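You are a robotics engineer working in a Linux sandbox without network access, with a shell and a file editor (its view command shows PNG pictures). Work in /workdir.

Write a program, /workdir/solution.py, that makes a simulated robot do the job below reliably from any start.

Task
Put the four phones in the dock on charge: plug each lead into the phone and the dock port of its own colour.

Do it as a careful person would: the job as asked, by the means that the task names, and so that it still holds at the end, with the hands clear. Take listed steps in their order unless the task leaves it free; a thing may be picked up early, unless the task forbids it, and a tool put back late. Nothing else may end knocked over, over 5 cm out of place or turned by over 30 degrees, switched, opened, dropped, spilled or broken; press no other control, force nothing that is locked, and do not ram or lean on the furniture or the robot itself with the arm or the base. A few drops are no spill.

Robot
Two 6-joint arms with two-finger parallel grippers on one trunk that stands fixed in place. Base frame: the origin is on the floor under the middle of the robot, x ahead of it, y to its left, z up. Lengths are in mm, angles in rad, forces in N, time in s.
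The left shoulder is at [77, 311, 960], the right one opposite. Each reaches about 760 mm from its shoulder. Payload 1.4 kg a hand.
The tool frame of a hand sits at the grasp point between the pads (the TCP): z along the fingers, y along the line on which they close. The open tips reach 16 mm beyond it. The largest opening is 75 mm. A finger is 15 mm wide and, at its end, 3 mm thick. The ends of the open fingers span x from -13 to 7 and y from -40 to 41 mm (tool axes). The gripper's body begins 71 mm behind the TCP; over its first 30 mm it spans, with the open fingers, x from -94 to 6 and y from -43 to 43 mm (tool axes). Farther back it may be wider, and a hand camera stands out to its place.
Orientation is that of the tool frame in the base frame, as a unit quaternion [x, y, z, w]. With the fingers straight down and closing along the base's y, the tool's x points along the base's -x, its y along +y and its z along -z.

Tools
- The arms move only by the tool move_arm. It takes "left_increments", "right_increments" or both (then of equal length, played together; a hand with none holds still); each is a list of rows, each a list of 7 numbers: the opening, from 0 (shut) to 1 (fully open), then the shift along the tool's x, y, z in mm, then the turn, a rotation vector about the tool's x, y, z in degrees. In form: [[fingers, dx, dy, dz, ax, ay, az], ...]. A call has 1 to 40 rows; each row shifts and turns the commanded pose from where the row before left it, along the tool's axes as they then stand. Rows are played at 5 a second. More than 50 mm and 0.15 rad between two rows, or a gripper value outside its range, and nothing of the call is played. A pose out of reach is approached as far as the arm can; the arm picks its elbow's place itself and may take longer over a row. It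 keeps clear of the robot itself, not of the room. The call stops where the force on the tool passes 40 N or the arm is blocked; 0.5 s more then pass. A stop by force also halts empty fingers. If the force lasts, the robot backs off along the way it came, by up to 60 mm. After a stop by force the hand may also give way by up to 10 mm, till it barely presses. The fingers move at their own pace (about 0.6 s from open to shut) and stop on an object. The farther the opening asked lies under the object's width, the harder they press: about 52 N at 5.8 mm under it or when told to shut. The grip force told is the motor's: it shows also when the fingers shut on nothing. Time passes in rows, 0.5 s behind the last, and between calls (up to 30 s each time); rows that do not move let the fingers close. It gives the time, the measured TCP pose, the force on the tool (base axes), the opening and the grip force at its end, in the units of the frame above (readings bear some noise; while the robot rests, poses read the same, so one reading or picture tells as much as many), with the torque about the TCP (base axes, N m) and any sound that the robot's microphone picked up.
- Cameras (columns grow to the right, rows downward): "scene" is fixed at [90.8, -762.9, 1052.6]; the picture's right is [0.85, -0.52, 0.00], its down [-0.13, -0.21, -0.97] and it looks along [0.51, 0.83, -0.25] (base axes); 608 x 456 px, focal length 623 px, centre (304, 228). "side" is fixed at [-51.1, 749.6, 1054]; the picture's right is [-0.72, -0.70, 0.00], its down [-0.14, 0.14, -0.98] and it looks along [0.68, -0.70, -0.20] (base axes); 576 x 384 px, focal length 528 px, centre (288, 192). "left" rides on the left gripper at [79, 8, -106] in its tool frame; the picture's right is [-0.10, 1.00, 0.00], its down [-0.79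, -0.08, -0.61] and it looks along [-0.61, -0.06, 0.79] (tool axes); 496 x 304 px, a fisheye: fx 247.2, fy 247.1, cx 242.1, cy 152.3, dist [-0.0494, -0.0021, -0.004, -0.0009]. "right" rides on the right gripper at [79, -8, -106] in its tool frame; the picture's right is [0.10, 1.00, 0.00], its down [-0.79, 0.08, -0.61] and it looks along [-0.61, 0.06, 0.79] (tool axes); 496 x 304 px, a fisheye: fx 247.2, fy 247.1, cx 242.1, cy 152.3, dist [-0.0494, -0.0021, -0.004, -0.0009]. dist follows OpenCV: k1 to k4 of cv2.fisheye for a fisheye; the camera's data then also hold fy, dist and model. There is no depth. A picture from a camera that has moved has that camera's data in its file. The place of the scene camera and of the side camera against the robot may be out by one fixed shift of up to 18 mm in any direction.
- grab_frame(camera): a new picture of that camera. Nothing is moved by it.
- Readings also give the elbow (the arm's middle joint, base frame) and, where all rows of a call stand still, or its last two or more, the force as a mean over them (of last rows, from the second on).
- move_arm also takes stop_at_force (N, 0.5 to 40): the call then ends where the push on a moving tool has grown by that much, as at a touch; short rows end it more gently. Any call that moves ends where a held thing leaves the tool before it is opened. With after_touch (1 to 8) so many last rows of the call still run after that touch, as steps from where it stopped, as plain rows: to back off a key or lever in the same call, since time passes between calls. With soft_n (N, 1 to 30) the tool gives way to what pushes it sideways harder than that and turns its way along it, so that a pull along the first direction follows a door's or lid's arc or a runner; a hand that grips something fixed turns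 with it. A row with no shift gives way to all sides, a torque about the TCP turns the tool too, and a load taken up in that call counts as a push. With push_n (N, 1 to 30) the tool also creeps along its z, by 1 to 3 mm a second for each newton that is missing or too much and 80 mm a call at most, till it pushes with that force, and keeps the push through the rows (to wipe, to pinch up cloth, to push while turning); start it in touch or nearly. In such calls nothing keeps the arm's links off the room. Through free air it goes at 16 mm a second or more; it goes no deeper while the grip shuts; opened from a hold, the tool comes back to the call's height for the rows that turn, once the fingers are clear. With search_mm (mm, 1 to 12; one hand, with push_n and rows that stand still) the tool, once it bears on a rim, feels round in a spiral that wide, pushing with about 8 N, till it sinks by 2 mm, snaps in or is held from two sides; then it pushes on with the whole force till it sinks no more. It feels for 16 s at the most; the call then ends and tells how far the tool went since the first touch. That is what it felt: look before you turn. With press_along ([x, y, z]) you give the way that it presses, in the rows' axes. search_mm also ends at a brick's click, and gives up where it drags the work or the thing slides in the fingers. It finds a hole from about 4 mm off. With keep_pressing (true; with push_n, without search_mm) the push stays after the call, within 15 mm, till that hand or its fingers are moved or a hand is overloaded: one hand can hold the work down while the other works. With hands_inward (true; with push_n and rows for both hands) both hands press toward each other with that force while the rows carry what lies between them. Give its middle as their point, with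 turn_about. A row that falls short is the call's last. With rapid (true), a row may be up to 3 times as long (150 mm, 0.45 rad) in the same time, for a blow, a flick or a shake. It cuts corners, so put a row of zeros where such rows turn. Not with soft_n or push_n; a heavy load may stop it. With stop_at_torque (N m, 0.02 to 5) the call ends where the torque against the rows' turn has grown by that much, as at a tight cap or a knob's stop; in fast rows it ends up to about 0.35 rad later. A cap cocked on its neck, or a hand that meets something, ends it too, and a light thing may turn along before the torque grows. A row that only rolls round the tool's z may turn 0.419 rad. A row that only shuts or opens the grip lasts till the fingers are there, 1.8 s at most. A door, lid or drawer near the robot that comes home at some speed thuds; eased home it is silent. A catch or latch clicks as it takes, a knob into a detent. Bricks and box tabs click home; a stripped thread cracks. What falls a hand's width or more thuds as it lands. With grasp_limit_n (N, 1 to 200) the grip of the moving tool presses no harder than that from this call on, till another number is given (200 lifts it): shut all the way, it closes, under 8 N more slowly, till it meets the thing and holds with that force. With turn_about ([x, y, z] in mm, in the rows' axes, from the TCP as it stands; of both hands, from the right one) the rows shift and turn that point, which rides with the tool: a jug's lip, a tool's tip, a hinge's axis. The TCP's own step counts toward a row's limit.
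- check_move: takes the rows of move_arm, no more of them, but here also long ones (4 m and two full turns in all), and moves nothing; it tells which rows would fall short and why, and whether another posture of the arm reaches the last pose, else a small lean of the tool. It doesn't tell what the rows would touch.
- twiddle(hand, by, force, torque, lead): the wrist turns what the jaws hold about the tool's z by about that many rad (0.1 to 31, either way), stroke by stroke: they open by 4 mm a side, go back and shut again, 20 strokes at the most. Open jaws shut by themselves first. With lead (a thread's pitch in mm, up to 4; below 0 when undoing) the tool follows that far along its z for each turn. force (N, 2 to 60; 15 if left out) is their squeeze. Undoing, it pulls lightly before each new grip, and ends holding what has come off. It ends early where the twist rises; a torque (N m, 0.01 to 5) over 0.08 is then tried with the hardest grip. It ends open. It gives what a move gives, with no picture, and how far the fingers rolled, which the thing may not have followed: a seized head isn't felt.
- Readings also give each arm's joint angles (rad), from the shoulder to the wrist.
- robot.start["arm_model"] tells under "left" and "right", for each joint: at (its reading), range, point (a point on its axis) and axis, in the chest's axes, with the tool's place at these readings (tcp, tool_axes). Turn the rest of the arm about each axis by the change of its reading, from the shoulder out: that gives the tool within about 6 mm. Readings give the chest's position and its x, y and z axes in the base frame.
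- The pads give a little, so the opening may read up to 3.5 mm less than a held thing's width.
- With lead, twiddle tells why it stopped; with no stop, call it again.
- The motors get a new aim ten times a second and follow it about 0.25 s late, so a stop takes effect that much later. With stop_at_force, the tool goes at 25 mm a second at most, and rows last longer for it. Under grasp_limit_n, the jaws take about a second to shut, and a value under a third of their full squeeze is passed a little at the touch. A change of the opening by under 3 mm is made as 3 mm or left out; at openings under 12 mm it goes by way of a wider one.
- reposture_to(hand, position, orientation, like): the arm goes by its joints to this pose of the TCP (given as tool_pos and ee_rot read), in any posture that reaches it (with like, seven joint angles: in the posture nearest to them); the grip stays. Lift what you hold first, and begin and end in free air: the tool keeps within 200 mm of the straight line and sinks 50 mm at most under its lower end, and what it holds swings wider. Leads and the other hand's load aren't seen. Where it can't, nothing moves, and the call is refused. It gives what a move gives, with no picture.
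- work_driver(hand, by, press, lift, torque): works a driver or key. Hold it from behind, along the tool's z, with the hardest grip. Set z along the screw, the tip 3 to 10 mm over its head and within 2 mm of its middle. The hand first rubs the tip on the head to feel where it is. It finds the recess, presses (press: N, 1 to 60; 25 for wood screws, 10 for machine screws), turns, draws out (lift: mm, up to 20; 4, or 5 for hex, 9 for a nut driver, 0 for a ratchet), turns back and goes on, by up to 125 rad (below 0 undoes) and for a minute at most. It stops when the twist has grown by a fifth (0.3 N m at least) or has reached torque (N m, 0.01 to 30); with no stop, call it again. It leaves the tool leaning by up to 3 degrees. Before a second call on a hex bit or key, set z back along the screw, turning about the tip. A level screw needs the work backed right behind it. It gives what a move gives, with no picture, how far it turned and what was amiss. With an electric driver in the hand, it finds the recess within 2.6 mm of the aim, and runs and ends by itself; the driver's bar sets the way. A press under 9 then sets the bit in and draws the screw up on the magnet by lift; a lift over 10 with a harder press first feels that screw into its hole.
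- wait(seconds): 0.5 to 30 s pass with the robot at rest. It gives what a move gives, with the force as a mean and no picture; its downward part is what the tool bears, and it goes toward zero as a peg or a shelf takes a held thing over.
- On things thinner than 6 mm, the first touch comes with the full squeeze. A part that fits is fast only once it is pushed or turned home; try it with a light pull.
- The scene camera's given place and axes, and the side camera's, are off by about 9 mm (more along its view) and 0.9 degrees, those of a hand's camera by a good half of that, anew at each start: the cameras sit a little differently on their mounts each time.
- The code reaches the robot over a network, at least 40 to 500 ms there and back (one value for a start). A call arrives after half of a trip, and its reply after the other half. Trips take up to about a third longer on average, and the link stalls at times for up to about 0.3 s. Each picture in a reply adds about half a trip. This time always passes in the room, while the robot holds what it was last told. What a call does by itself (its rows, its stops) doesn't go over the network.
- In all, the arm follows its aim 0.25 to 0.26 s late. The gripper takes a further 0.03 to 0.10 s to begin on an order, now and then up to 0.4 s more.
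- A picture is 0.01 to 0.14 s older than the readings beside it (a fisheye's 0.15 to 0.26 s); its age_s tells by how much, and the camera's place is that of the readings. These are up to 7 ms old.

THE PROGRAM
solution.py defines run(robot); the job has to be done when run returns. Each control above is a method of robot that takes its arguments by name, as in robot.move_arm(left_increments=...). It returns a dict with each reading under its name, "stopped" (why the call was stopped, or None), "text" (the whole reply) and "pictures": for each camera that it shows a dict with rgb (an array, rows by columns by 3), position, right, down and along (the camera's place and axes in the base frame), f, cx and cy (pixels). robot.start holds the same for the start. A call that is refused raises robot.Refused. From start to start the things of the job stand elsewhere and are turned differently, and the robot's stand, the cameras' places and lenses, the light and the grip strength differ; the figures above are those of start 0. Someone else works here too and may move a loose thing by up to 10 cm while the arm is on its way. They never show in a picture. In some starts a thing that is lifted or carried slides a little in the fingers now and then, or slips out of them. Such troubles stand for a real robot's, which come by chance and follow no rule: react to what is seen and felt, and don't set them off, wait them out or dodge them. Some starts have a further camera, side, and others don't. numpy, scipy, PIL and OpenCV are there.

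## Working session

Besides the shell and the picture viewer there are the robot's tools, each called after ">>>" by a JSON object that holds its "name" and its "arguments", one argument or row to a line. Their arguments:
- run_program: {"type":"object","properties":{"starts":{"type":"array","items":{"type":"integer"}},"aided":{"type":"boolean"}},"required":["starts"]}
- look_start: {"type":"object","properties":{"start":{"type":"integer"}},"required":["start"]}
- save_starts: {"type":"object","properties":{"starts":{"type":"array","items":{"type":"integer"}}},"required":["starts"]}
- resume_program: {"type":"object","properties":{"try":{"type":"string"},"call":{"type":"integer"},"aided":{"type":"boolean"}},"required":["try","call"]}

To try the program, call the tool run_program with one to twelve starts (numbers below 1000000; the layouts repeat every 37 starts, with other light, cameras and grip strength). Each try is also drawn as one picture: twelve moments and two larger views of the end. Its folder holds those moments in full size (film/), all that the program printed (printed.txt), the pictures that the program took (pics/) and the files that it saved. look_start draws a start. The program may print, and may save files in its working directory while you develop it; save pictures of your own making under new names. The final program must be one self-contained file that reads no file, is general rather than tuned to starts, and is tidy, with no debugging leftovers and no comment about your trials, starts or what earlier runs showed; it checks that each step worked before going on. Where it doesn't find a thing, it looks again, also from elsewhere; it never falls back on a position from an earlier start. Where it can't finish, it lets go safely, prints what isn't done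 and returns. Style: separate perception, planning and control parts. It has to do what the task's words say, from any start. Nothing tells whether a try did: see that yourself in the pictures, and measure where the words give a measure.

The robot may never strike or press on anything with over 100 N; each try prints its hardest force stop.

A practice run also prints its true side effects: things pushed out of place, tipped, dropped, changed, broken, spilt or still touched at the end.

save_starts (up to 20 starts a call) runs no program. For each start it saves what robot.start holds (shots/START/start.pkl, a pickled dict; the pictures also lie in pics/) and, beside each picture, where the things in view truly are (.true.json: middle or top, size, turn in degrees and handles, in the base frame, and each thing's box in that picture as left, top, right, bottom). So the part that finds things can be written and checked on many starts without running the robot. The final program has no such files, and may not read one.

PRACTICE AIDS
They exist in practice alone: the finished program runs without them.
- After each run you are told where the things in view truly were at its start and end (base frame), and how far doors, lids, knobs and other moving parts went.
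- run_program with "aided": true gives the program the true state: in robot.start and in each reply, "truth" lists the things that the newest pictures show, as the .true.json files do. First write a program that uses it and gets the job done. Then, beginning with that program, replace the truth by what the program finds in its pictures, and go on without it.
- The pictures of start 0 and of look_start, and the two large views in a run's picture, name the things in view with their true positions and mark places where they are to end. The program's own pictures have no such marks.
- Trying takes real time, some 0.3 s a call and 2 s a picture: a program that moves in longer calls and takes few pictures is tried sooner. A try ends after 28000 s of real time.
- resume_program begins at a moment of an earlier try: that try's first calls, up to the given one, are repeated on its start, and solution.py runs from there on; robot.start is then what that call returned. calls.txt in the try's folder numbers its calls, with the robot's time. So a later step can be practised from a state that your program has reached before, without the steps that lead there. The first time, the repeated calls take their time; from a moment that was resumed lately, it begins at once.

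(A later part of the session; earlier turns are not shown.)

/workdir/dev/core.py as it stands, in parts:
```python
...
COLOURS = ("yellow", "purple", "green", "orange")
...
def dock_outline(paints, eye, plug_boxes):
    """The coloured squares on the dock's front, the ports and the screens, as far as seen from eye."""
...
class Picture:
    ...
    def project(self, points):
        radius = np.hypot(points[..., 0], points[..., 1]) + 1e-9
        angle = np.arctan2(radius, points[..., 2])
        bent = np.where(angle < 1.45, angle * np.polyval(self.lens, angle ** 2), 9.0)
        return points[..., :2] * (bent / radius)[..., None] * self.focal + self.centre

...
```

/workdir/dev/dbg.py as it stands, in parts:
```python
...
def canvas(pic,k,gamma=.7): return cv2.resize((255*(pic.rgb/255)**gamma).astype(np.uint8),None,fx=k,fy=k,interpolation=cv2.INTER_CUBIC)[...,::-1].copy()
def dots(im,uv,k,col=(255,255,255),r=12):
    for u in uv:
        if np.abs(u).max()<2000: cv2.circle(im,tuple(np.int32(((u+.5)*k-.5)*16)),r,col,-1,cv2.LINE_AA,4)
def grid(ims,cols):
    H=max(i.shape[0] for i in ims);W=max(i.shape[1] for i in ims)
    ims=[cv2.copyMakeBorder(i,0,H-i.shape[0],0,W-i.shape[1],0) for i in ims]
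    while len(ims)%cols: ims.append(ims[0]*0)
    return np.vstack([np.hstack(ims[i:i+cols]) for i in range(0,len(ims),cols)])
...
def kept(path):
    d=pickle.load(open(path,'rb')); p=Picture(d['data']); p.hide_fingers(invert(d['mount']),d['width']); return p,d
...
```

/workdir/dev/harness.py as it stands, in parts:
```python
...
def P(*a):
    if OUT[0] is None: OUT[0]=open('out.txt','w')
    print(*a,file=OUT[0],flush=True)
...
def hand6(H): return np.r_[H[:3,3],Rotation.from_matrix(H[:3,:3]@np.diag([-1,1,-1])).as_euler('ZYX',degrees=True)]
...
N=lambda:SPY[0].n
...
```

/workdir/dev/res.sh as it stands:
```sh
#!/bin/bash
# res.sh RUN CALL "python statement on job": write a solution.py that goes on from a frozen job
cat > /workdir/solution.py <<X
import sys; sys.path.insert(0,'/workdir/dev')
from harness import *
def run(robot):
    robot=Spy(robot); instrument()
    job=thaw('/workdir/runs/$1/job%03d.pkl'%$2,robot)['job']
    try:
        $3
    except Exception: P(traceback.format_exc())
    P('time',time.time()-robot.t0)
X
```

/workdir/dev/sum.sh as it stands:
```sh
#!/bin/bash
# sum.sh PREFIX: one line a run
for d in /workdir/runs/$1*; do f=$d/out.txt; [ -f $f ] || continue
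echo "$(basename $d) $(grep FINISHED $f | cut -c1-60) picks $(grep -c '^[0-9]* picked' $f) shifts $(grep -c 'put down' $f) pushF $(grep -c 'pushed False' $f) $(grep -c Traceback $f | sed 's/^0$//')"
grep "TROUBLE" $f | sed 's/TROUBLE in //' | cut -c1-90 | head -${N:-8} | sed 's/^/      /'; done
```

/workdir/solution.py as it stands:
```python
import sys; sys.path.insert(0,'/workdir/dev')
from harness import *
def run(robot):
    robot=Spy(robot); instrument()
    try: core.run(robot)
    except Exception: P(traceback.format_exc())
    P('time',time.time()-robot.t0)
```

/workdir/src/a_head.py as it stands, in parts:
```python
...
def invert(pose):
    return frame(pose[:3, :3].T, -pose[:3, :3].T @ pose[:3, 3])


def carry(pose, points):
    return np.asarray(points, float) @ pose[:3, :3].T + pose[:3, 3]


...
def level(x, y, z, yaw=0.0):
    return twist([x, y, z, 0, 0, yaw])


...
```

View /workdir/v/a.png

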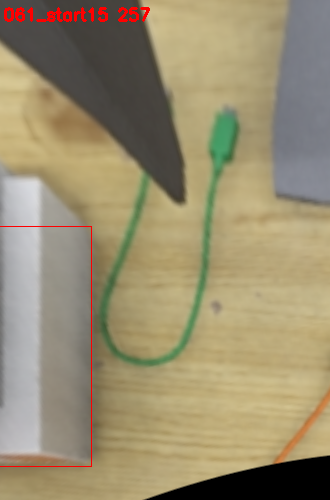

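>>> {"name": "run_program", "arguments": {
  "starts": [39,88,52,96,136,102,110,95],
  "aided": true
}}

```text
start 39: the program ran to its end; ended at 915 s after 643 calls; force stops 0; side effects: none; picture: runs/062_start39/film.png
truly, at the start (base frame, mm): yellow lead middle [398.0, 293.0, 722.0]; wide yellow plug middle [489.0, 299.0, 725.0], turned -99.0 degrees; slim yellow plug middle [476.0, 253.0, 724.0], turned -103.0 degrees; purple lead middle [513.0, 277.0, 722.0]; wide purple plug middle [598.0, 259.0, 724.0], turned -115.0 degrees; slim purple plug middle [582.0, 221.0, 724.0], turned -116.0 degrees; green lead middle [400.0, -300.0, 722.0]; wide green plug middle [486.0, -284.0, 724.0], turned -93.0 degrees; slim green plug middle [484.0, -326.0, 724.0], turned -93.0 degrees; orange lead middle [514.0, -338.0, 722.0]; wide orange plug middle [595.0, -315.0, 724.0], turned -127.0 degrees; slim orange plug middle [570.0, -348.0, 724.0], turned -127.0 degrees; yellow phone middle [501.0, 93.0, 771.0], turned -84.0 degrees; purple phone middle [509.0, 11.0, 771.0], turned -84.0 degrees; charging dock middle [516.0, -29.0, 748.0], turned -84.0 degrees; green phone middle [517.0, -71.0, 771.0], turned -84.0 degrees
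truly, at the end (base frame, mm): yellow lead middle [333.0, 99.0, 746.0]; wide yellow plug middle [415.0, 126.0, 742.0], turned -85.0 degrees; slim yellow plug middle [420.0, 85.0, 771.0], turned -84.0 degrees; purple lead middle [342.0, 18.0, 742.0]; wide purple plug middle [424.0, 44.0, 742.0], turned -84.0 degrees; slim purple plug middle [428.0, 3.0, 771.0], turned -84.0 degrees; green lead middle [359.0, -110.0, 746.0]; wide green plug middle [440.0, -120.0, 742.0], turned -85.0 degrees; slim green plug middle [436.0, -80.0, 771.0], turned -84.0 degrees; orange lead middle [387.0, -212.0, 779.0]; wide orange plug middle [448.0, -201.0, 742.0], turned -84.0 degrees; slim orange plug middle [444.0, -161.0, 771.0], turned -84.0 degrees; orange phone middle [526.0, -152.0, 771.0], turned -84.0 degrees; microfibre cloth middle [696.0, -377.0, 723.0], its own corners [[765.0, -444.0, 723.0], [761.0, -314.0, 725.0], [631.0, -313.0, 723.0], [635.0, -442.0, 723.0]], 100% lying open; yellow phone middle [502.0, 93.0, 771.0], turned -84.0 degrees; green phone middle [518.0, -71.0, 771.0], turned -84.0 degrees
truly, parts that move: curing lamp key slides from 0 (shut) to 2 (open) mm: -0 at the start, -0 to -0 on the way, -0 at the end

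start 88: the program ran to its end; ended at 919 s after 753 calls; force stops 0; side effects: none; picture: runs/062_start88/film.png
truly, at the start (base frame, mm): yellow lead middle [356.0, 498.0, 722.0]; wide yellow plug middle [419.0, 560.0, 724.0], turned -59.0 degrees; slim yellow plug middle [440.0, 524.0, 724.0], turned -59.0 degrees; purple lead middle [415.0, 446.0, 722.0]; wide purple plug middle [499.0, 472.0, 724.0], turned -86.0 degrees; slim purple plug middle [502.0, 431.0, 724.0], turned -86.0 degrees; green lead middle [463.0, -69.0, 722.0]; wide green plug middle [545.0, -31.0, 724.0], turned -86.0 degrees; slim green plug middle [548.0, -73.0, 724.0], turned -86.0 degrees; orange lead middle [350.0, -202.0, 722.0]; wide orange plug middle [418.0, -146.0, 724.0], turned -64.0 degrees; slim orange plug middle [437.0, -183.0, 724.0], turned -64.0 degrees; teal phone middle [615.0, -340.0, 724.0], turned 86.0 degrees; red phone middle [615.0, -450.0, 724.0], turned 98.0 degrees; ultraviolet curing lamp plug middle [590.0, 708.0, 805.0], turned 0.0 degrees; ultraviolet curing lamp cord middle [586.0, 634.0, 732.0]
truly, at the end (base frame, mm): yellow lead middle [283.0, 296.0, 742.0]; wide yellow plug middle [368.0, 313.0, 742.0], turned -92.0 degrees; slim yellow plug middle [366.0, 272.0, 771.0], turned -92.0 degrees; purple lead middle [280.0, 217.0, 742.0]; wide purple plug middle [364.0, 231.0, 742.0], turned -92.0 degrees; slim purple plug middle [363.0, 191.0, 771.0], turned -92.0 degrees; green lead middle [278.0, 87.0, 752.0]; wide green plug middle [358.0, 67.0, 742.0], turned -93.0 degrees; slim green plug middle [360.0, 108.0, 771.0], turned -92.0 degrees; orange lead middle [275.0, 4.0, 746.0]; wide orange plug middle [354.0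, -15.0, 742.0], turned -92.0 degrees; slim orange plug middle [356.0, 24.0, 771.0], turned -91.0 degrees; curing lamp key middle [595.0, 440.0, 784.0], slid to -0.0 (shut 0.0, open 2.0); yellow phone middle [448.0, 268.0, 771.0], turned -93.0 degrees; ultraviolet curing lamp middle [595.0, 480.0, 752.0], turned -90.0 degrees; green circuit board middle [575.0, 330.0, 721.0], turned 85.0 degrees
truly, parts that move: curing lamp key slides from 0 (shut) to 2 (open) mm: -0 at the start, -0 to -0 on the way, -0 at the end
Setback: the fingers missed the dock's wall.

start 52: the program ran to its end; ended at 1024 s after 831 calls; force stops 0; side effects: none; picture: runs/062_start52/film.png
truly, at the start (base frame, mm): yellow lead middle [374.0, 391.0, 722.0]; wide yellow plug middle [443.0, 445.0, 724.0], turned -66.0 degrees; slim yellow plug middle [461.0, 407.0, 724.0], turned -66.0 degrees; purple lead middle [339.0, 300.0, 722.0]; wide purple plug middle [419.0, 336.0, 724.0], turned -80.0 degrees; slim purple plug middle [427.0, 295.0, 724.0], turned -80.0 degrees; green lead middle [479.0, -146.0, 722.0]; wide green plug middle [567.0, -138.0, 724.0], turned -99.0 degrees; slim green plug middle [561.0, -180.0, 724.0], turned -99.0 degrees; orange lead middle [358.0, -246.0, 722.0]; wide orange plug middle [443.0, -269.0, 724.0], turned -119.0 degrees; slim orange plug middle [422.0, -306.0, 724.0], turned -119.0 degrees; yellow phone middle [414.0, 170.0, 771.0], turned -90.0 degrees; purple phone middle [414.0, 88.0, 771.0], turned -90.0 degrees; charging dock middle [417.0, 47.0, 749.0], turned -90.0 degrees; green phone middle [414.0, 6.0, 772.0], turned -90.0 degrees
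truly, at the end (base frame, mm): yellow lead middle [267.0, 216.0, 742.0]; wide yellow plug middle [350.0, 238.0, 742.0], turned -88.0 degrees; slim yellow plug middle [351.0, 198.0, 771.0], turned -88.0 degrees; purple lead middle [270.0, 130.0, 743.0]; wide purple plug middle [353.0, 156.0, 742.0], turned -88.0 degrees; slim purple plug middle [355.0, 115.0, 771.0], turned -88.0 degrees; green lead middle [287.0, -14.0, 744.0]; wide green plug middle [360.0, -8.0, 742.0], turned -88.0 degrees; slim green plug middle [358.0, 32.0, 771.0], turned -87.0 degrees; orange lead middle [282.0, -76.0, 747.0]; wide orange plug middle [363.0, -90.0, 742.0], turned -88.0 degrees; slim orange plug middle [362.0, -49.0, 771.0], turned -88.0 degrees; yellow phone middle [434.0, 201.0, 771.0], turned -88.0 degrees; curing lamp key middle [595.0, 340.0, 784.0], slid to -0.0 (shut 0.0, open 2.0); ultraviolet curing lamp middle [595.0, 380.0, 752.0], turned -90.0 degrees; microfibre cloth middle [596.0, -277.0, 723.0], its own corners [[665.0, -344.0, 723.0], [661.0, -214.0, 725.0], [531.0, -213.0, 723.0], [535.0, -342.0, 723.0]], 100% lying open
truly, parts that move: curing lamp key slides from 0 (shut) to 2 (open) mm: -0 at the start, -0 to -0 on the way, -0 at the end

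start 96: the program ran to its end; ended at 904 s after 682 calls; force stops 0; side effects: none; picture: runs/062_start96/film.png
truly, at the start (base frame, mm): yellow lead middle [492.0, 324.0, 722.0]; wide yellow plug middle [576.0, 352.0, 724.0], turned -85.0 degrees; slim yellow plug middle [580.0, 310.0, 724.0], turned -85.0 degrees; purple lead middle [556.0, 178.0, 722.0]; wide purple plug middle [625.0, 232.0, 724.0], turned -66.0 degrees; slim purple plug middle [643.0, 194.0, 724.0], turned -66.0 degrees; green lead middle [466.0, -255.0, 722.0]; wide green plug middle [554.0, -257.0, 724.0], turned -105.0 degrees; slim green plug middle [543.0, -298.0, 724.0], turned -105.0 degrees; orange lead middle [530.0, -426.0, 722.0]; wide orange plug middle [606.0, -383.0, 724.0], turned -74.0 degrees; slim orange plug middle [618.0, -423.0, 724.0], turned -74.0 degrees; orange phone middle [544.0, -160.0, 771.0], turned -94.0 degrees; green phone middle [550.0, -78.0, 771.0], turned -94.0 degrees; purple phone middle [555.0, 4.0, 772.0], turned -94.0 degrees; charging dock middle [556.0, -37.0, 749.0], turned -94.0 degrees
truly, at the end (base frame, mm): yellow lead middle [393.0, 97.0, 742.0]; wide yellow plug middle [478.0, 111.0, 742.0], turned -93.0 degrees; slim yellow plug middle [475.0, 71.0, 771.0], turned -94.0 degrees; purple lead middle [388.0, 13.0, 743.0]; wide purple plug middle [473.0, 29.0, 742.0], turned -93.0 degrees; slim purple plug middle [470.0, -11.0, 771.0], turned -94.0 degrees; green lead middle [444.0, -108.0, 741.0]; wide green plug middle [464.0, -135.0, 742.0], turned -93.0 degrees; slim green plug middle [466.0, -95.0, 771.0], turned -93.0 degrees; orange lead middle [380.0, -199.0, 745.0]; wide orange plug middle [459.0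, -217.0, 742.0], turned -94.0 degrees; slim orange plug middle [462.0, -175.0, 771.0], turned -93.0 degrees; orange phone middle [544.0, -180.0, 771.0], turned -93.0 degrees; yellow phone middle [557.0, 66.0, 771.0], turned -94.0 degrees; curing lamp key middle [745.0, 240.0, 784.0], slid to -0.0 (shut 0.0, open 2.0); ultraviolet curing lamp middle [745.0, 280.0, 752.0], turned -90.0 degrees
truly, parts that move: curing lamp key slides from 0 (shut) to 2 (open) mm: -0 at the start, -0 to -0 on the way, -0 at the end

start 136: the program ran to its end; ended at 1011 s after 595 calls; force stops 0; side effects: none; picture: runs/062_start136/film.png
truly, at the start (base frame, mm): yellow lead middle [485.0, 538.0, 722.0]; wide yellow plug middle [573.0, 536.0, 724.0], turned -105.0 degrees; slim yellow plug middle [562.0, 495.0, 724.0], turned -105.0 degrees; purple lead middle [513.0, 440.0, 722.0]; wide purple plug middle [601.0, 448.0, 724.0], turned -98.0 degrees; slim purple plug middle [595.0, 407.0, 724.0], turned -98.0 degrees; green lead middle [481.0, -90.0, 722.0]; wide green plug middle [568.0, -72.0, 724.0], turned -92.0 degrees; slim green plug middle [567.0, -114.0, 724.0], turned -92.0 degrees; orange lead middle [420.0, -141.0, 722.0]; wide orange plug middle [506.0, -159.0, 724.0], turned -115.0 degrees; slim orange plug middle [489.0, -197.0, 724.0], turned -115.0 degrees
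truly, at the end (base frame, mm): yellow lead middle [436.0, 304.0, 742.0]; wide yellow plug middle [520.0, 326.0, 742.0], turned -90.0 degrees; slim yellow plug middle [521.0, 285.0, 771.0], turned -89.0 degrees; purple lead middle [438.0, 225.0, 742.0]; wide purple plug middle [521.0, 244.0, 742.0], turned -89.0 degrees; slim purple plug middle [522.0, 203.0, 771.0], turned -89.0 degrees; green lead middle [444.0, 100.0, 746.0]; wide green plug middle [524.0, 80.0, 742.0], turned -89.0 degrees; slim green plug middle [523.0, 122.0, 771.0], turned -89.0 degrees; orange lead middle [445.0, 17.0, 746.0]; wide orange plug middle [525.0, -2.0, 742.0], turned -89.0 degrees; slim orange plug middle [525.0, 39.0, 771.0], turned -89.0 degrees; yellow phone middle [603.0, 286.0, 771.0], turned -89.0 degrees; curing lamp key middle [745.0, 440.0, 784.0], slid to -0.0 (shut 0.0, open 2.0); ultraviolet curing lamp middle [745.0, 480.0, 752.0], turned -90.0 degrees; purple phone middle [604.0, 204.0, 771.0], turned -89.0 degrees
truly, parts that move: curing lamp key slides from 0 (shut) to 2 (open) mm: -0 at the start, -0 to -0 on the way, -0 at the end

start 102: the program ran to its end; ended at 779 s after 582 calls; force stops 0; side effects: none; picture: runs/062_start102/film.png
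truly, at the start (base frame, mm): yellow lead middle [320.0, 437.0, 723.0]; wide yellow plug middle [408.0, 445.0, 724.0], turned -98.0 degrees; slim yellow plug middle [402.0, 404.0, 725.0], turned -98.0 degrees; purple lead middle [413.0, 392.0, 722.0]; wide purple plug middle [500.0, 400.0, 724.0], turned -99.0 degrees; slim purple plug middle [494.0, 359.0, 724.0], turned -99.0 degrees; green lead middle [371.0, -162.0, 722.0]; wide green plug middle [452.0, -128.0, 724.0], turned -81.0 degrees; slim green plug middle [459.0, -169.0, 724.0], turned -81.0 degrees; orange lead middle [392.0, -263.0, 722.0]; wide orange plug middle [474.0, -230.0, 724.0], turned -82.0 degrees; slim orange plug middle [480.0, -271.0, 724.0], turned -82.0 degrees; teal phone middle [615.0, -390.0, 724.0], turned 86.0 degrees; red phone middle [615.0, -500.0, 724.0], turned 98.0 degrees; microfibre cloth middle [596.0, -227.0, 723.0], its own corners [[665.0, -294.0, 723.0], [661.0, -164.0, 725.0], [531.0, -163.0, 723.0], [535.0, -292.0, 723.0]], 100% lying open; yellow phone middle [447.0, 231.0, 771.0], turned -89.0 degrees
truly, at the end (base frame, mm): yellow lead middle [280.0, 249.0, 747.0]; wide yellow plug middle [365.0, 271.0, 742.0], turned -89.0 degrees; slim yellow plug middle [365.0, 230.0, 771.0], turned -89.0 degrees; purple lead middle [282.0, 170.0, 742.0]; wide purple plug middle [366.0, 189.0, 742.0], turned -89.0 degrees; slim purple plug middle [366.0, 148.0, 771.0], turned -89.0 degrees; green lead middle [287.0, 43.0, 746.0]; wide green plug middle [367.0, 25.0, 742.0], turned -89.0 degrees; slim green plug middle [367.0, 65.0, 771.0], turned -89.0 degrees; orange lead middle [288.0, -42.0, 746.0]; wide orange plug middle [368.0, -57.0, 742.0], turned -90.0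 degrees; slim orange plug middle [368.0, -17.0, 771.0], turned -89.0 degrees; yellow phone middle [448.0, 231.0, 771.0], turned -89.0 degrees; curing lamp key middle [595.0, 390.0, 784.0], slid to -0.0 (shut 0.0, open 2.0); ultraviolet curing lamp middle [595.0, 430.0, 752.0], turned -90.0 degrees; microfibre cloth middle [596.0, -227.0, 723.0], its own corners [[665.0, -294.0, 723.0], [661.0, -164.0, 725.0], [531.0, -163.0, 723.0], [535.0, -292.0, 723.0]], 100% lying open
truly, parts that move: curing lamp key slides from 0 (shut) to 2 (open) mm: -0 at the start, -0 to -0 on the way, -0 at the end

start 110: the program ran to its end; ended at 788 s after 622 calls; force stops 0; side effects: none; picture: runs/062_start110/film.png
truly, at the start (base frame, mm): yellow lead middle [399.0, 353.0, 722.0]; wide yellow plug middle [464.0, 413.0, 724.0], turned -61.0 degrees; slim yellow plug middle [484.0, 376.0, 724.0], turned -61.0 degrees; purple lead middle [478.0, 300.0, 722.0]; wide purple plug middle [560.0, 332.0, 724.0], turned -83.0 degrees; slim purple plug middle [566.0, 290.0, 724.0], turned -83.0 degrees; green lead middle [534.0, -157.0, 722.0]; wide green plug middle [622.0, -150.0, 724.0], turned -99.0 degrees; slim green plug middle [616.0, -191.0, 724.0], turned -99.0 degrees; orange lead middle [469.0, -165.0, 723.0]; wide orange plug middle [556.0, -153.0, 725.0], turned -95.0 degrees; slim orange plug middle [552.0, -195.0, 724.0], turned -95.0 degrees; yellow phone middle [467.0, 198.0, 771.0], turned -89.0 degrees
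truly, at the end (base frame, mm): yellow lead middle [301.0, 218.0, 742.0]; wide yellow plug middle [384.0, 238.0, 742.0], turned -89.0 degrees; slim yellow plug middle [385.0, 197.0, 771.0], turned -89.0 degrees; purple lead middle [302.0, 135.0, 743.0]; wide purple plug middle [385.0, 156.0, 742.0], turned -89.0 degrees; slim purple plug middle [386.0, 116.0, 771.0], turned -89.0 degrees; green lead middle [309.0, 1.0, 746.0]; wide green plug middle [388.0, -8.0, 742.0], turned -90.0 degrees; slim green plug middle [387.0, 32.0, 771.0], turned -89.0 degrees; orange lead middle [309.0, -74.0, 746.0]; wide orange plug middle [389.0, -90.0, 742.0], turned -90.0 degrees; slim orange plug middle [389.0, -49.0, 771.0], turned -89.0 degrees; yellow phone middle [467.0, 198.0, 771.0], turned -89.0 degrees; curing lamp key middle [645.0, 340.0, 784.0], slid to -0.0 (shut 0.0, open 2.0); ultraviolet curing lamp middle [645.0, 380.0, 752.0], turned -90.0 degrees; microfibre cloth middle [646.0, -277.0, 723.0], its own corners [[715.0, -344.0, 723.0], [711.0, -214.0, 725.0], [581.0, -213.0, 723.0], [585.0, -342.0, 723.0]], 100% lying open
truly, parts that move: curing lamp key slides from 0 (shut) to 2 (open) mm: -0 at the start, -0 to -0 on the way, -0 at the end; new phone battery pull tab turns from -9 (shut) to 180 (open) degrees: -9 at the start, -9 to -9 on the way, -9 at the end

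start 95: the program ran to its end; ended at 821 s after 618 calls; force stops 0; side effects: none; picture: runs/062_start95/film.png
truly, at the start (base frame, mm): yellow lead middle [329.0, 435.0, 722.0]; wide yellow plug middle [413.0, 409.0, 724.0], turned -122.0 degrees; slim yellow plug middle [391.0, 373.0, 724.0], turned -122.0 degrees; purple lead middle [444.0, 299.0, 722.0]; wide purple plug middle [527.0, 329.0, 724.0], turned -84.0 degrees; slim purple plug middle [532.0, 287.0, 724.0], turned -84.0 degrees; green lead middle [548.0, -156.0, 722.0]; wide green plug middle [632.0, -130.0, 724.0], turned -87.0 degrees; slim green plug middle [634.0, -172.0, 724.0], turned -87.0 degrees; orange lead middle [395.0, -297.0, 722.0]; wide orange plug middle [483.0, -290.0, 724.0], turned -99.0 degrees; slim orange plug middle [476.0, -331.0, 724.0], turned -99.0 degrees; orange phone middle [481.0, -65.0, 772.0], turned -95.0 degrees; yellow phone middle [504.0, 179.0, 771.0], turned -95.0 degrees; purple phone middle [496.0, 98.0, 771.0], turned -95.0 degrees; green phone middle [489.0, 16.0, 772.0], turned -95.0 degrees
truly, at the end (base frame, mm): yellow lead middle [341.0, 213.0, 743.0]; wide yellow plug middle [426.0, 228.0, 742.0], turned -95.0 degrees; slim yellow plug middle [423.0, 187.0, 771.0], turned -95.0 degrees; purple lead middle [333.0, 132.0, 743.0]; wide purple plug middle [419.0, 146.0, 742.0], turned -95.0 degrees; slim purple plug middle [415.0, 106.0, 771.0], turned -95.0 degrees; green lead middle [389.0, 23.0, 738.0]; wide green plug middle [403.0, -17.0, 742.0], turned -96.0 degrees; slim green plug middle [407.0, 23.0, 771.0], turned -95.0 degrees; orange lead middle [317.0, -76.0, 746.0]; wide orange plug middle [395.0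, -99.0, 742.0], turned -96.0 degrees; slim orange plug middle [400.0, -58.0, 771.0], turned -95.0 degrees; curing lamp key middle [645.0, 340.0, 784.0], slid to -0.0 (shut 0.0, open 2.0); ultraviolet curing lamp middle [645.0, 380.0, 752.0], turned -90.0 degrees; yellow phone middle [504.0, 179.0, 771.0], turned -95.0 degrees; green circuit board middle [625.0, 230.0, 721.0], turned 85.0 degrees
truly, parts that move: curing lamp key slides from 0 (shut) to 2 (open) mm: -0 at the start, -0 to -0 on the way, -0 at the end
```

```bash
cd /workdir; bash dev/sum.sh 062
```

```text
062_start102 FINISHED 8 calls 582 clock 778.6 picks 8 shifts 1 pushF 0 
062_start110 FINISHED 8 calls 622 clock 788.2 picks 8 shifts 1 pushF 0 
062_start136 FINISHED 8 calls 595 clock 1011.2 picks 8 shifts 0 pushF 0 
062_start39 FINISHED 8 calls 643 clock 914.7 picks 8 shifts 1 pushF 1 
062_start52 FINISHED 8 calls 831 clock 1023.7 picks 9 shifts 1 pushF 0 
062_start88 FINISHED 8 calls 753 clock 918.5 picks 9 shifts 1 pushF 0 
      79 lift_dock the fingers missed the dock's wall
      262 sight_dock the dock is not where it was
062_start95 FINISHED 8 calls 618 clock 821.2 picks 9 shifts 1 pushF 0 
062_start96 FINISHED 8 calls 682 clock 903.7 picks 9 shifts 1 pushF 0 
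```

```bash
cd /workdir; grep -v "located\|frozen\|check\|tip" runs/062_start88/out.txt | cut -c1-170 | sed -n 5,60p; grep -h "under dock\|lies over\|lifted\|pushed dock" runs/062_start95/out.txt runs/062_start52/out.txt
```

```text
48 under dock [-92.    8.3]
   53 plugs orange [('slim', array([ 105., -325.,    4.,   21.]), 0.7, 305), ('wide', array([  85., -287.,    4.,   25.]), 0.83, 294)]
   56 plugs green [('slim', array([ 212., -213.,    3.,   10.]), 0.73, 373)]
   59 plugs green [('wide', array([ 210., -172.,    4.,    8.]), 0.77, 327), ('slim', array([ 214., -214.,    3.,    7.]), 0.74, 323)]
59 under dock [  3.2 141. ]
79 TROUBLE in lift_dock the fingers missed the dock's wall
-- recover
113 room 20
141 pushed dock [446.0, 145.0, 748.0]
     look 150 left [-35.  95. 146.   0.  -5.   0.] [ 5.3 -5.4  3.4 -0.5 -0.4 -0.2] (232, 0.66)
     look 170 right [-31. -99. 150.   0.  -5.   0.] [0. 0. 0. 0. 0. 0.] None
     look 173 right [  3. -64. 136.   1. -13.  -2.] [-18.1  -1.6  -1.1   2.1   1.8  -0.3] (222, 0.62)
197 room 10
== connect 1 t 135
197 takers llllrrrr
   200 plugs purple [('wide', array([124., 328.,   4.,   7.]), 0.91, 319), ('slim', array([128., 286.,   4.,   4.]), 0.92, 319)]
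   201 grip [109. 285.   0.   4. -30.   0.] 27.0
     look 203 left [108. 286.  28.   5. -30.   0.] [0. 0. 0. 0. 0. 0.] None
   203 plugs purple [('slim', array([130., 289.,   2.,   5.]), 0.78, 181), ('wide', array([126., 331.,   2.,   6.]), 0.71, 185)]
   211 touch [108.6 287.3  -1.6   5.9 -30.2  -0.3] aim [108.9 286.8] [-3.5 -1.7  8.4]
     look 212 left [109. 287.  -2.   6. -30.  -0.] [0. 0. 0. 0. 0. 0.] None
   218 touch [109.5 287.2  -1.1   5.3 -29.7   0.1] aim [110.7 287.5] [-2.4 -0.6  4.8]
     look 219 left [110. 287.  -1.   5. -30.   0.] [0. 0. 0. 0. 0. 0.] None
220 picked slim w 11.7 [ 1.  -0.9 -0.3] (0.94, 0.97)
   222 carry [array([130., 288.,  22.]), array([130., 288.,  22.]), array([-36., 250.,  22.]), array([-36.,  41.,  22.]), array([-21.,  41.,  22.]), array([-21.,  41.,  3
231 hold [  66.2 -166.9   49.4    0.2   -9.5   -0.7] [ 0.9 -0.6 24.6]
   232 in hand [-0.1 -0.3  0. ] (array([-32.,  41.,  33.]), 0, 90)
   237 lined up [-1.7 -0.1 -0.3 -0.2  0.   0.2] (221, 0.78) [ 2.1 -1.6  0.3] (array([-22.,  42.,  51.]), 0, 90)
       248 heard: snap
   249 pushed True [-3.2 -0.1  5. ] (array([-13.,  42.,  51.]), 0, 90)
     look 261 left [-10.  41. 116.   0.  15.   0.] [0. 0. 0. 0. 0. 0.] None
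     look 262 left [-10.  41. 116.   0.  15.   0.] [0. 0. 0. 0. 0. 0.] None
262 TROUBLE in sight_dock the dock is not where it was
265 seated slim purple 0.6 (1.0, 1.0) {'wide': (array([-21., 225.,   4.]), 51, 90), 'slim': (array([-13.,  42.,  51.]), -1, 90)}
   268 plugs purple [('wide', array([-14., 235.,   4.,  52.]), 0.95, 308)]
   269 grip [-28. 218.   0.  52. -30.  -0.] 30.0
   271 plugs purple [('wide', array([-14., 235.,   5.,  52.]), 0.95, 182)]
   276 touch [-29.8 216.4   1.6  51.3 -30.2   0.2] aim [-28.9 215.5] [-2.1 -1.4  9.2]
278 picked wide w 14.8 [ 1.8 -0.9 -0.2] (1.0, 1.0)
   279 carry [array([-14., 234.,  22.]), array([-23., 123.,  22.]), array([-23., 123.,  22.])]
287 hold [ 66.4 -85.9  50.   47.6 -20.8  -0. ] [-0.1  0.2 27.1]
   288 in hand [-0. -0.  0.] (array([-35., 126.,  21.]), 0, 91)
   294 lined up [-1.7  0.5 -0.3  0.   0.2  0.1] (141, 0.84) [-0.9  1.   0.3] (array([-24.,  83.,  22.]), 0, 91)
       309 heard: snap
   310 pushed True [-1.3 -0.3  2.5] (array([-13.,  83.,  22.]), 0, 91)
322 seated wide purple -0.1 (1.0, 1.0) {'wide': (array([-13.,  83.,  22.]), 0, 91), 'slim': (array([-13.,  42.,  51.]), 0, 90)}
== connect 0 t 250
   325 plugs yellow [('slim', array([ 64., 385.,   3.,  24.]), 0.63, 312), ('wide', array([ 44., 421.,   4.,  23.]), 0.53, 319)]
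   326 grip [ 46. 377.   0.  24. -30.  -0.] 27.0
     look 328 left [ 46. 377.  27.  23. -29.   1.] [0. 0. 0. 0. 0. 0.] None
   328 plugs yellow [('slim', array([ 67., 386.,   3.,  17.]), 0.69, 180), ('wide', array([ 47., 423.,   3.,  18.]), 0.81, 182)]
   336 touch [ 46.6 379.7   1.1  16.5 -29.9   0.1] aim [ 46.1 379.6] [-1.4 -1.1  3.9]
     look 337 left [ 47. 380.   1.  17. -30.   0.] [0. 0. 0. 0. 0. 0.] None
338 picked slim w 11.7 [-0.9 -1.  -0.1] (0.76, 0.79)
   340 carry [array([ 64., 386.,  22.]), array([ 64., 386.,  22.]), array([-36., 250.,  22.]), array([-36., 123.,  22.]), array([-21., 123.,  22.]), array([-21., 123.,  3
349 hold [ 66.3 -84.6  50.5  47.1 -21.1  -0.1] [-2.3 -1.3 26.1]
48 under dock [-36.8   1. ]
59 under dock [ -4.1 142.5]
48 under dock [-51.7   3.7]
56 under dock [ 9.5 90.7]
97 lifted dock 28 [417.0, 75.0, 748.0]
199 pushed dock [441.0, 77.0, 748.0]
```

```bash
cd /workdir/dev; cat shots.py | head -20; ls ../runs/062_start88/*.pkl | sed 's/.*\///' | sed -n 18,32p | tr '\n' ' '; python shots.py 062_start88 a.png 2 1.5 64 70 150 261
```

```text
from dbg import *
run,out,cols,k=sys.argv[1],sys.argv[2],int(sys.argv[3]),float(sys.argv[4])
ims=[]
for n in sys.argv[5:]:
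    r=run
    if ':' in n: r,n=n.split(':'); r=run.split('_start')[0]+'_start'+r
    f=sorted(glob.glob(f'/workdir/runs/{r}/[0-9]*_*t.pkl'),key=lambda f:abs(int(f.split('/')[-1].split('_')[0])-int(n)+.1))[0]
    p,d=kept(f); im=canvas(p,k); cv2.putText(im,r[4:]+' '+f.split('/')[-1][:-4],(3,16),0,.55,(0,0,255),2); ims.append(im)
cv2.imwrite('/workdir/v/'+out,grid(ims,cols))
150_left.pkl 153_left.pkl 156_left.pkl 159_left.pkl 170_right.pkl 173_right.pkl 176_right.pkl 179_right.pkl 200_left.pkl 203_left.pkl 212_left.pkl 219_left.pkl 227_right.pkl 232_left.pkl 235_left.pkl 
```

View /workdir/v/a.png

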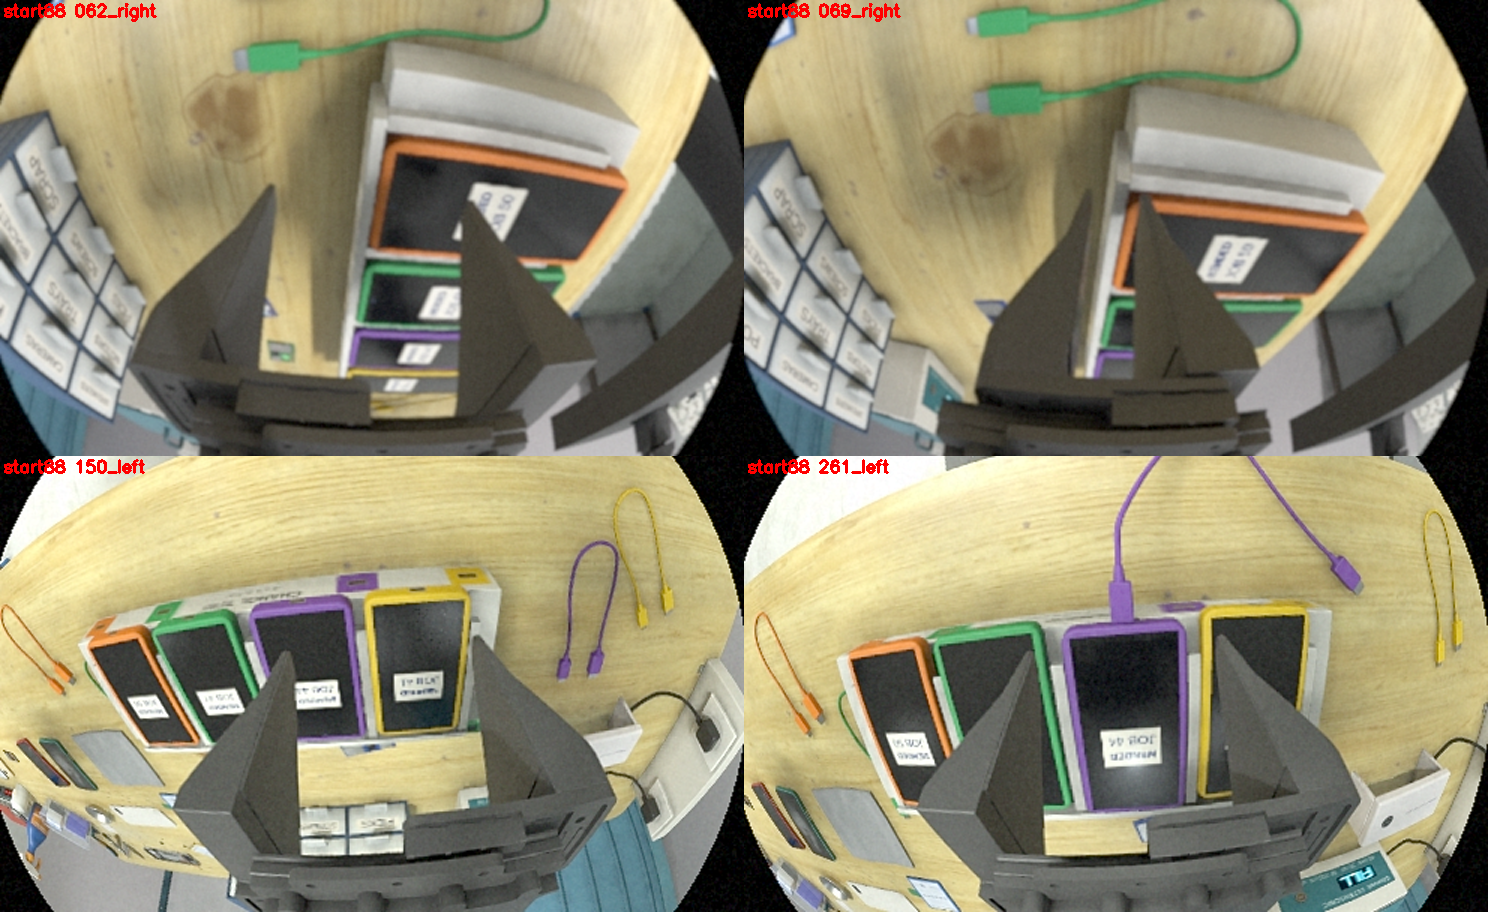

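```bash
cd /workdir/dev; cat > y4.py <<'X'
from dbg import *
run=sys.argv[1]; ims=[]
for n in sys.argv[2:]:
    f=sorted(glob.glob(f'/workdir/runs/{run}/[0-9]*_*t.pkl'),key=lambda f:abs(int(f.split('/')[-1].split('_')[0])-int(n)+.1))[0]
    p,d=kept(f); T=d['truth']; dk=T.get('charging dock')
    D=level(*dk['centre'][:2],720,dk['yaw']+90)@level(-72,0,0)
    print(f.split('/')[-1],d['hand'][:3,3].round(1),d['sighted'],dk['centre'],dk['yaw'],[(carry(invert(D),T[c+' phone']['centre']).round(1).tolist(),T[c+' phone']['yaw']) for c in COLOURS if c+' phone' in T])
    cam=d['hand']@d['mount']; im=canvas(p,2)
    o=dock_outline(d['paints'],cam[:3,3],[]); dots(im,p.project(carry(invert(cam),o.points)),2,(255,255,255),16)
    w=[(x,y,54) for x in (139,144) for y in range(-185,-100,3)]; dots(im,p.project(carry(invert(cam),w)),2,(0,0,255),16)
    ims.append(im)
cv2.imwrite('/workdir/v/a.png',grid(ims,2))
X
python y4.py 062_start88 62 69 90 150; sed -n 68,82p ../runs/062_start88/calls.txt | tr '\n' ';'
```

```text
062_right.pkl [ 142.5 -148.6   78.9] True [427.0, 145.0, 748.0] -91.0 [([69.9, 123.0, 51.0], -91.0), ([69.3, 41.0, 51.0], -91.0), ([67.7, -41.1, 51.0], -91.0), ([67.1, -123.1, 51.0], -91.0)]
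069_right.pkl [ 144.5 -168.9   64.4] True [427.0, 145.0, 748.0] -91.0 [([69.9, 123.0, 51.0], -91.0), ([69.3, 41.0, 51.0], -91.0), ([67.7, -41.1, 51.0], -91.0), ([67.1, -123.1, 51.0], -91.0)]
087_left.pkl [-29.5  99.5 149.9] True [427.0, 145.0, 748.0] -92.0 [([67.7, 122.9, 51.0], -92.0), ([68.6, 40.9, 51.0], -92.0), ([68.4, -41.1, 51.0], -92.0), ([69.3, -123.2, 51.0], -91.0)]
150_left.pkl [-35.   95.  146.4] True [446.0, 145.0, 748.0] -92.0 [([63.7, 122.8, 51.0], -92.0), ([63.5, 41.7, 51.0], -93.0), ([63.4, -41.3, 51.0], -92.0), ([62.2, -121.4, 51.0], -92.0)]
68 87.3 s move_arm;69 87.4 s grab_frame;70 89.2 s move_arm;71 90.2 s move_arm;72 91.2 s move_arm;73 92.1 s move_arm;74 93.3 s move_arm;75 94.5 s move_arm;76 95.7 s move_arm;77 96.8 s move_arm;78 98.2 s move_arm;79 99.5 s move_arm;80 101.1 s move_arm;81 101.2 s check_move;82 102.9 s move_arm;
```

View /workdir/v/a.png

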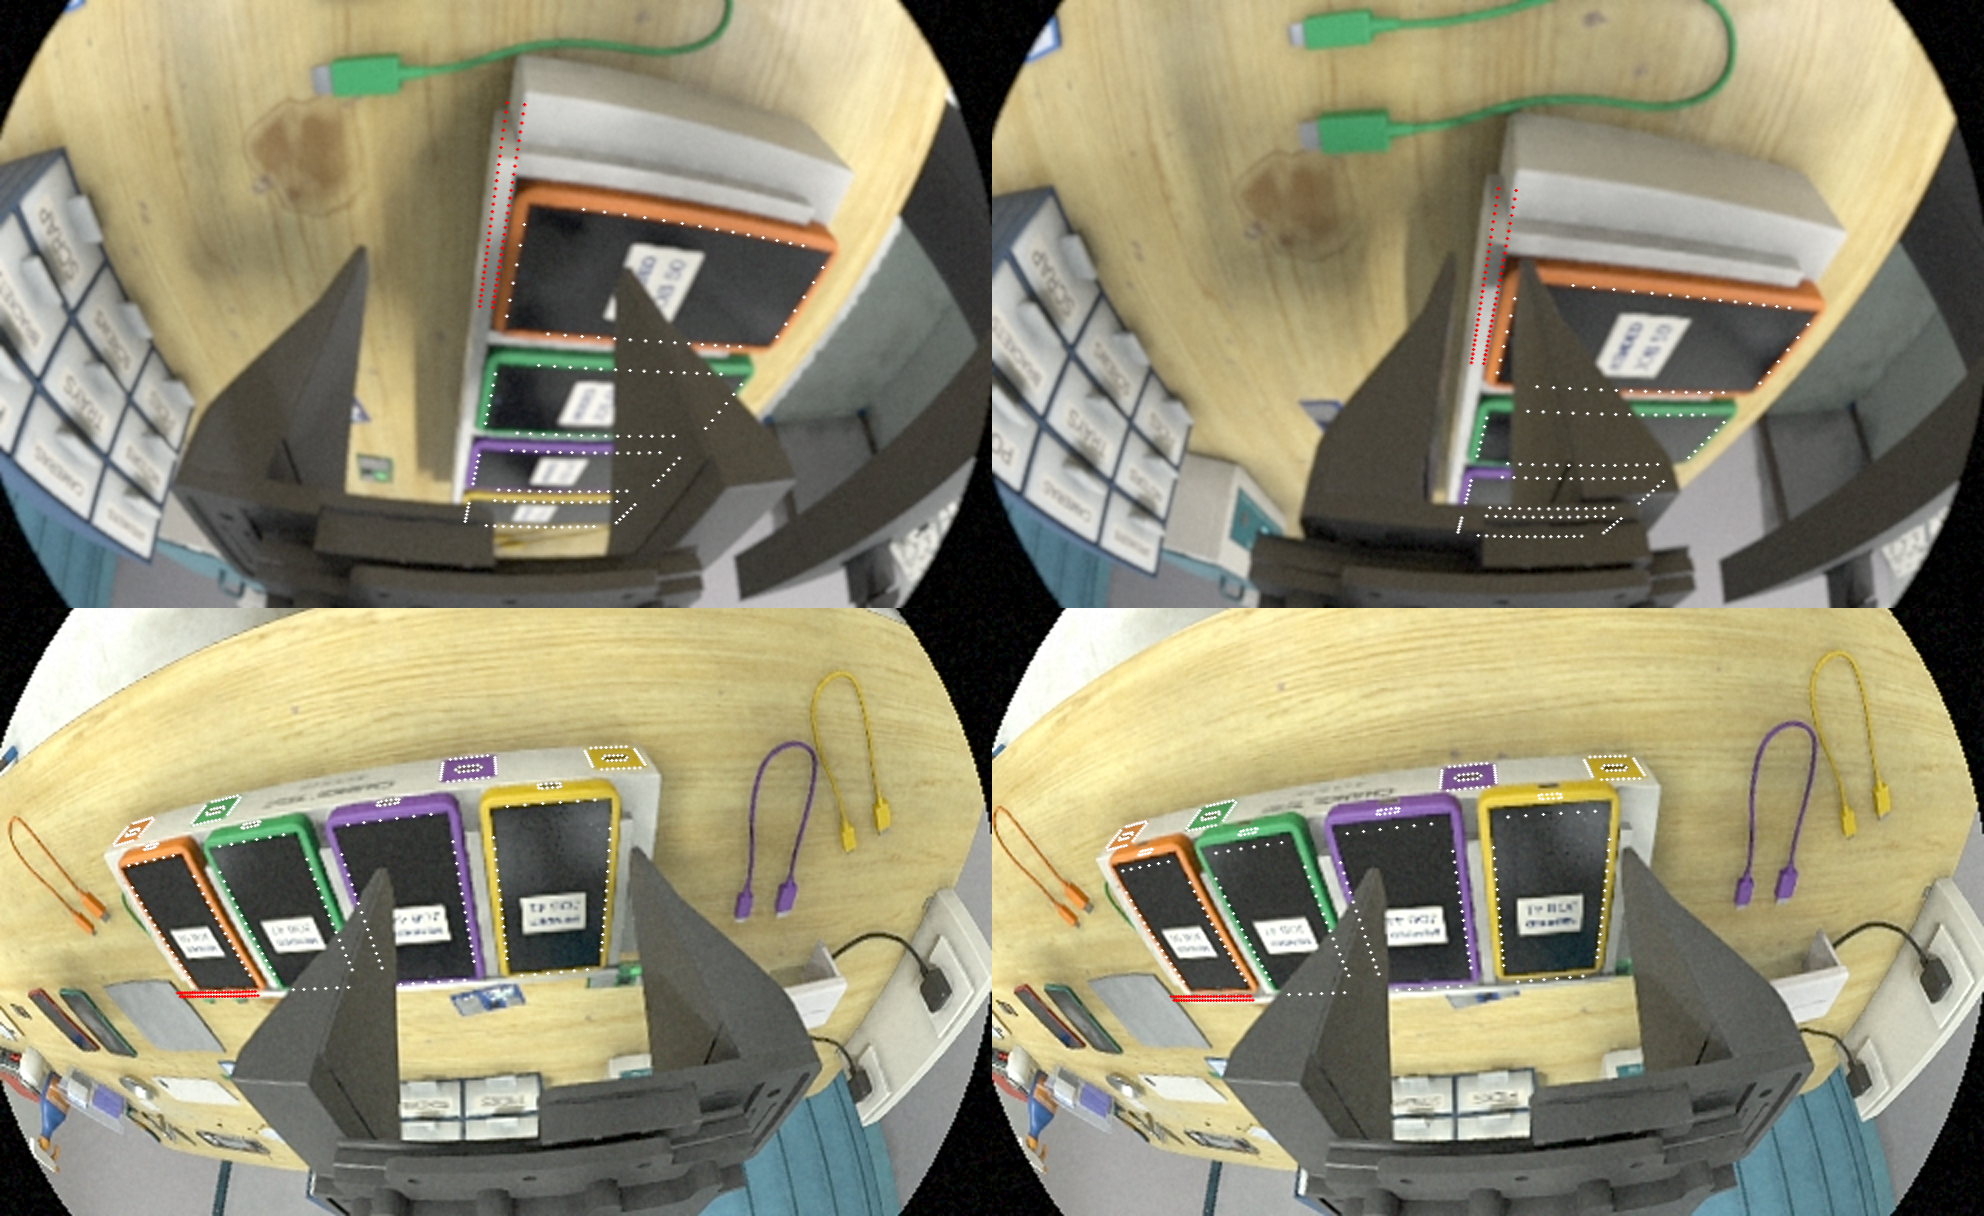

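```bash
cd /workdir/dev; cat > y5.py <<'X'
from dbg import *
import re,os
for run in sorted(glob.glob('/workdir/runs/0[3-6]*')):
    if not os.path.exists(run+'/out.txt') or run.split('/')[-1][:3]<'036': continue
    txt=open(run+'/out.txt').read()
    for m in re.finditer(r'(\d+) (pushed|lifted) dock',txt):
        n=int(m.group(1)); fs=sorted(f for f in glob.glob(run+'/[0-9]*_*t.pkl') if n<int(f.split('/')[-1].split('_')[0])<n+25)
        if not fs: continue
        T=pickle.load(open(fs[-1],'rb'))['truth']; dk=T.get('charging dock')
        if not dk: continue
        D=level(*dk['centre'][:2],720,dk['yaw']+90)@level(-72,0,0)
        print(run.split('/')[-1],n,m.group(2),np.mean([carry(invert(D),T[c+' phone']['centre'])[0]-69 for c in COLOURS]).round(1),end=' | ')
    if 'dock [' in txt and ('pushed dock' in txt or 'lifted dock' in txt): print()
X
python y5.py; ls ../runs/062_start88/job*
```

```text
036_start41 74 pushed -0.2 | 
041_start51 163 pushed -1.8 | 
050_start29 115 pushed -11.8 | 
050_start51 107 pushed -8.3 | 
053_start66 100 pushed -6.3 | 
060_start15 90 lifted -2.0 | 060_start15 151 pushed -1.7 | 060_start15 244 pushed -1.2 | 
060_start51 88 lifted -0.5 | 060_start51 152 pushed -0.5 | 060_start51 229 pushed -1.8 | 
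060_start59 70 pushed -0.5 | 
061_start15 119 lifted -3.5 | 061_start15 214 lifted -4.1 | 
062_start52 97 lifted -2.5 | 062_start52 199 pushed -7.5 | 
062_start88 141 pushed -5.8 | 
062_start96 69 pushed -0.7 | 
../runs/062_start88/job042.pkl
../runs/062_start88/job050.pkl
../runs/062_start88/job197.pkl
../runs/062_start88/job265.pkl
../runs/062_start88/job322.pkl
../runs/062_start88/job383.pkl
../runs/062_start88/job448.pkl
../runs/062_start88/job478.pkl
../runs/062_start88/job536.pkl
../runs/062_start88/job590.pkl
../runs/062_start88/job651.pkl
```

```bash
cd /workdir/dev; cat >> x17.py <<'X'
def slip():
    press=Arm.press
    def press2(a,hand,force,point=(0,0,0)):
        press(a,hand,force,point); a.robot.grab_frame(camera=a.side); T=a.robot.T
        P(N(),'F',np.array(force),'felt',a.force,'hand',hand6(a.hand)[:3],*[T[k]['centre'] for k in('charging dock','purple phone','green phone')])
    Arm.press=press2
X
bash res.sh 062_start88 50 "import x17; x17.slip(); park(job.right); push_dock(job.left, hand_pose((-12, 0, 25), 0, 30), X_AXIS, 25)"
```

```text
(no output)
```

>>> {"name": "resume_program", "arguments": {
  "try": "062_start88",
  "call": 50,
  "aided": true
}}

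```text
start 88: the program ran to its end; ended at 104 s after 43 calls; force stops 0; side effects: none; picture: runs/063_start88/film.png
truly, at the start (base frame, mm): yellow lead middle [356.0, 498.0, 722.0]; wide yellow plug middle [419.0, 560.0, 724.0], turned -59.0 degrees; slim yellow plug middle [440.0, 524.0, 724.0], turned -59.0 degrees; purple lead middle [415.0, 446.0, 722.0]; wide purple plug middle [499.0, 472.0, 724.0], turned -86.0 degrees; slim purple plug middle [502.0, 431.0, 724.0], turned -86.0 degrees; green lead middle [463.0, -69.0, 722.0]; wide green plug middle [545.0, -31.0, 724.0], turned -86.0 degrees; slim green plug middle [548.0, -73.0, 724.0], turned -86.0 degrees; orange lead middle [350.0, -202.0, 722.0]; wide orange plug middle [418.0, -146.0, 724.0], turned -64.0 degrees; slim orange plug middle [437.0, -183.0, 724.0], turned -64.0 degrees; teal phone middle [615.0, -340.0, 724.0], turned 86.0 degrees; red phone middle [615.0, -450.0, 724.0], turned 98.0 degrees; ultraviolet curing lamp plug middle [590.0, 708.0, 805.0], turned 0.0 degrees; ultraviolet curing lamp cord middle [586.0, 634.0, 732.0]
truly, at the end (base frame, mm): yellow lead middle [356.0, 498.0, 722.0]; wide yellow plug middle [419.0, 560.0, 724.0], turned -59.0 degrees; slim yellow plug middle [440.0, 524.0, 724.0], turned -59.0 degrees; purple lead middle [415.0, 446.0, 722.0]; wide purple plug middle [499.0, 472.0, 724.0], turned -86.0 degrees; slim purple plug middle [502.0, 431.0, 724.0], turned -86.0 degrees; green lead middle [465.0, -72.0, 722.0]; wide green plug middle [548.0, -32.0, 724.0], turned -77.0 degrees; slim green plug middle [548.0, -73.0, 724.0], turned -86.0 degrees; orange lead middle [350.0, -202.0, 722.0]; wide orange plug middle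 [418.0, -146.0, 724.0], turned -64.0 degrees; slim orange plug middle [437.0, -183.0, 724.0], turned -64.0 degrees; yellow phone middle [452.0, 268.0, 771.0], turned -94.0 degrees; curing lamp key middle [595.0, 440.0, 784.0], slid to -0.0 (shut 0.0, open 2.0); ultraviolet curing lamp middle [595.0, 480.0, 752.0], turned -90.0 degrees; green circuit board middle [575.0, 330.0, 721.0], turned 85.0 degrees
truly, parts that move: curing lamp key slides from 0 (shut) to 2 (open) mm: -0 at the start, -0 to -0 on the way, -0 at the end
```

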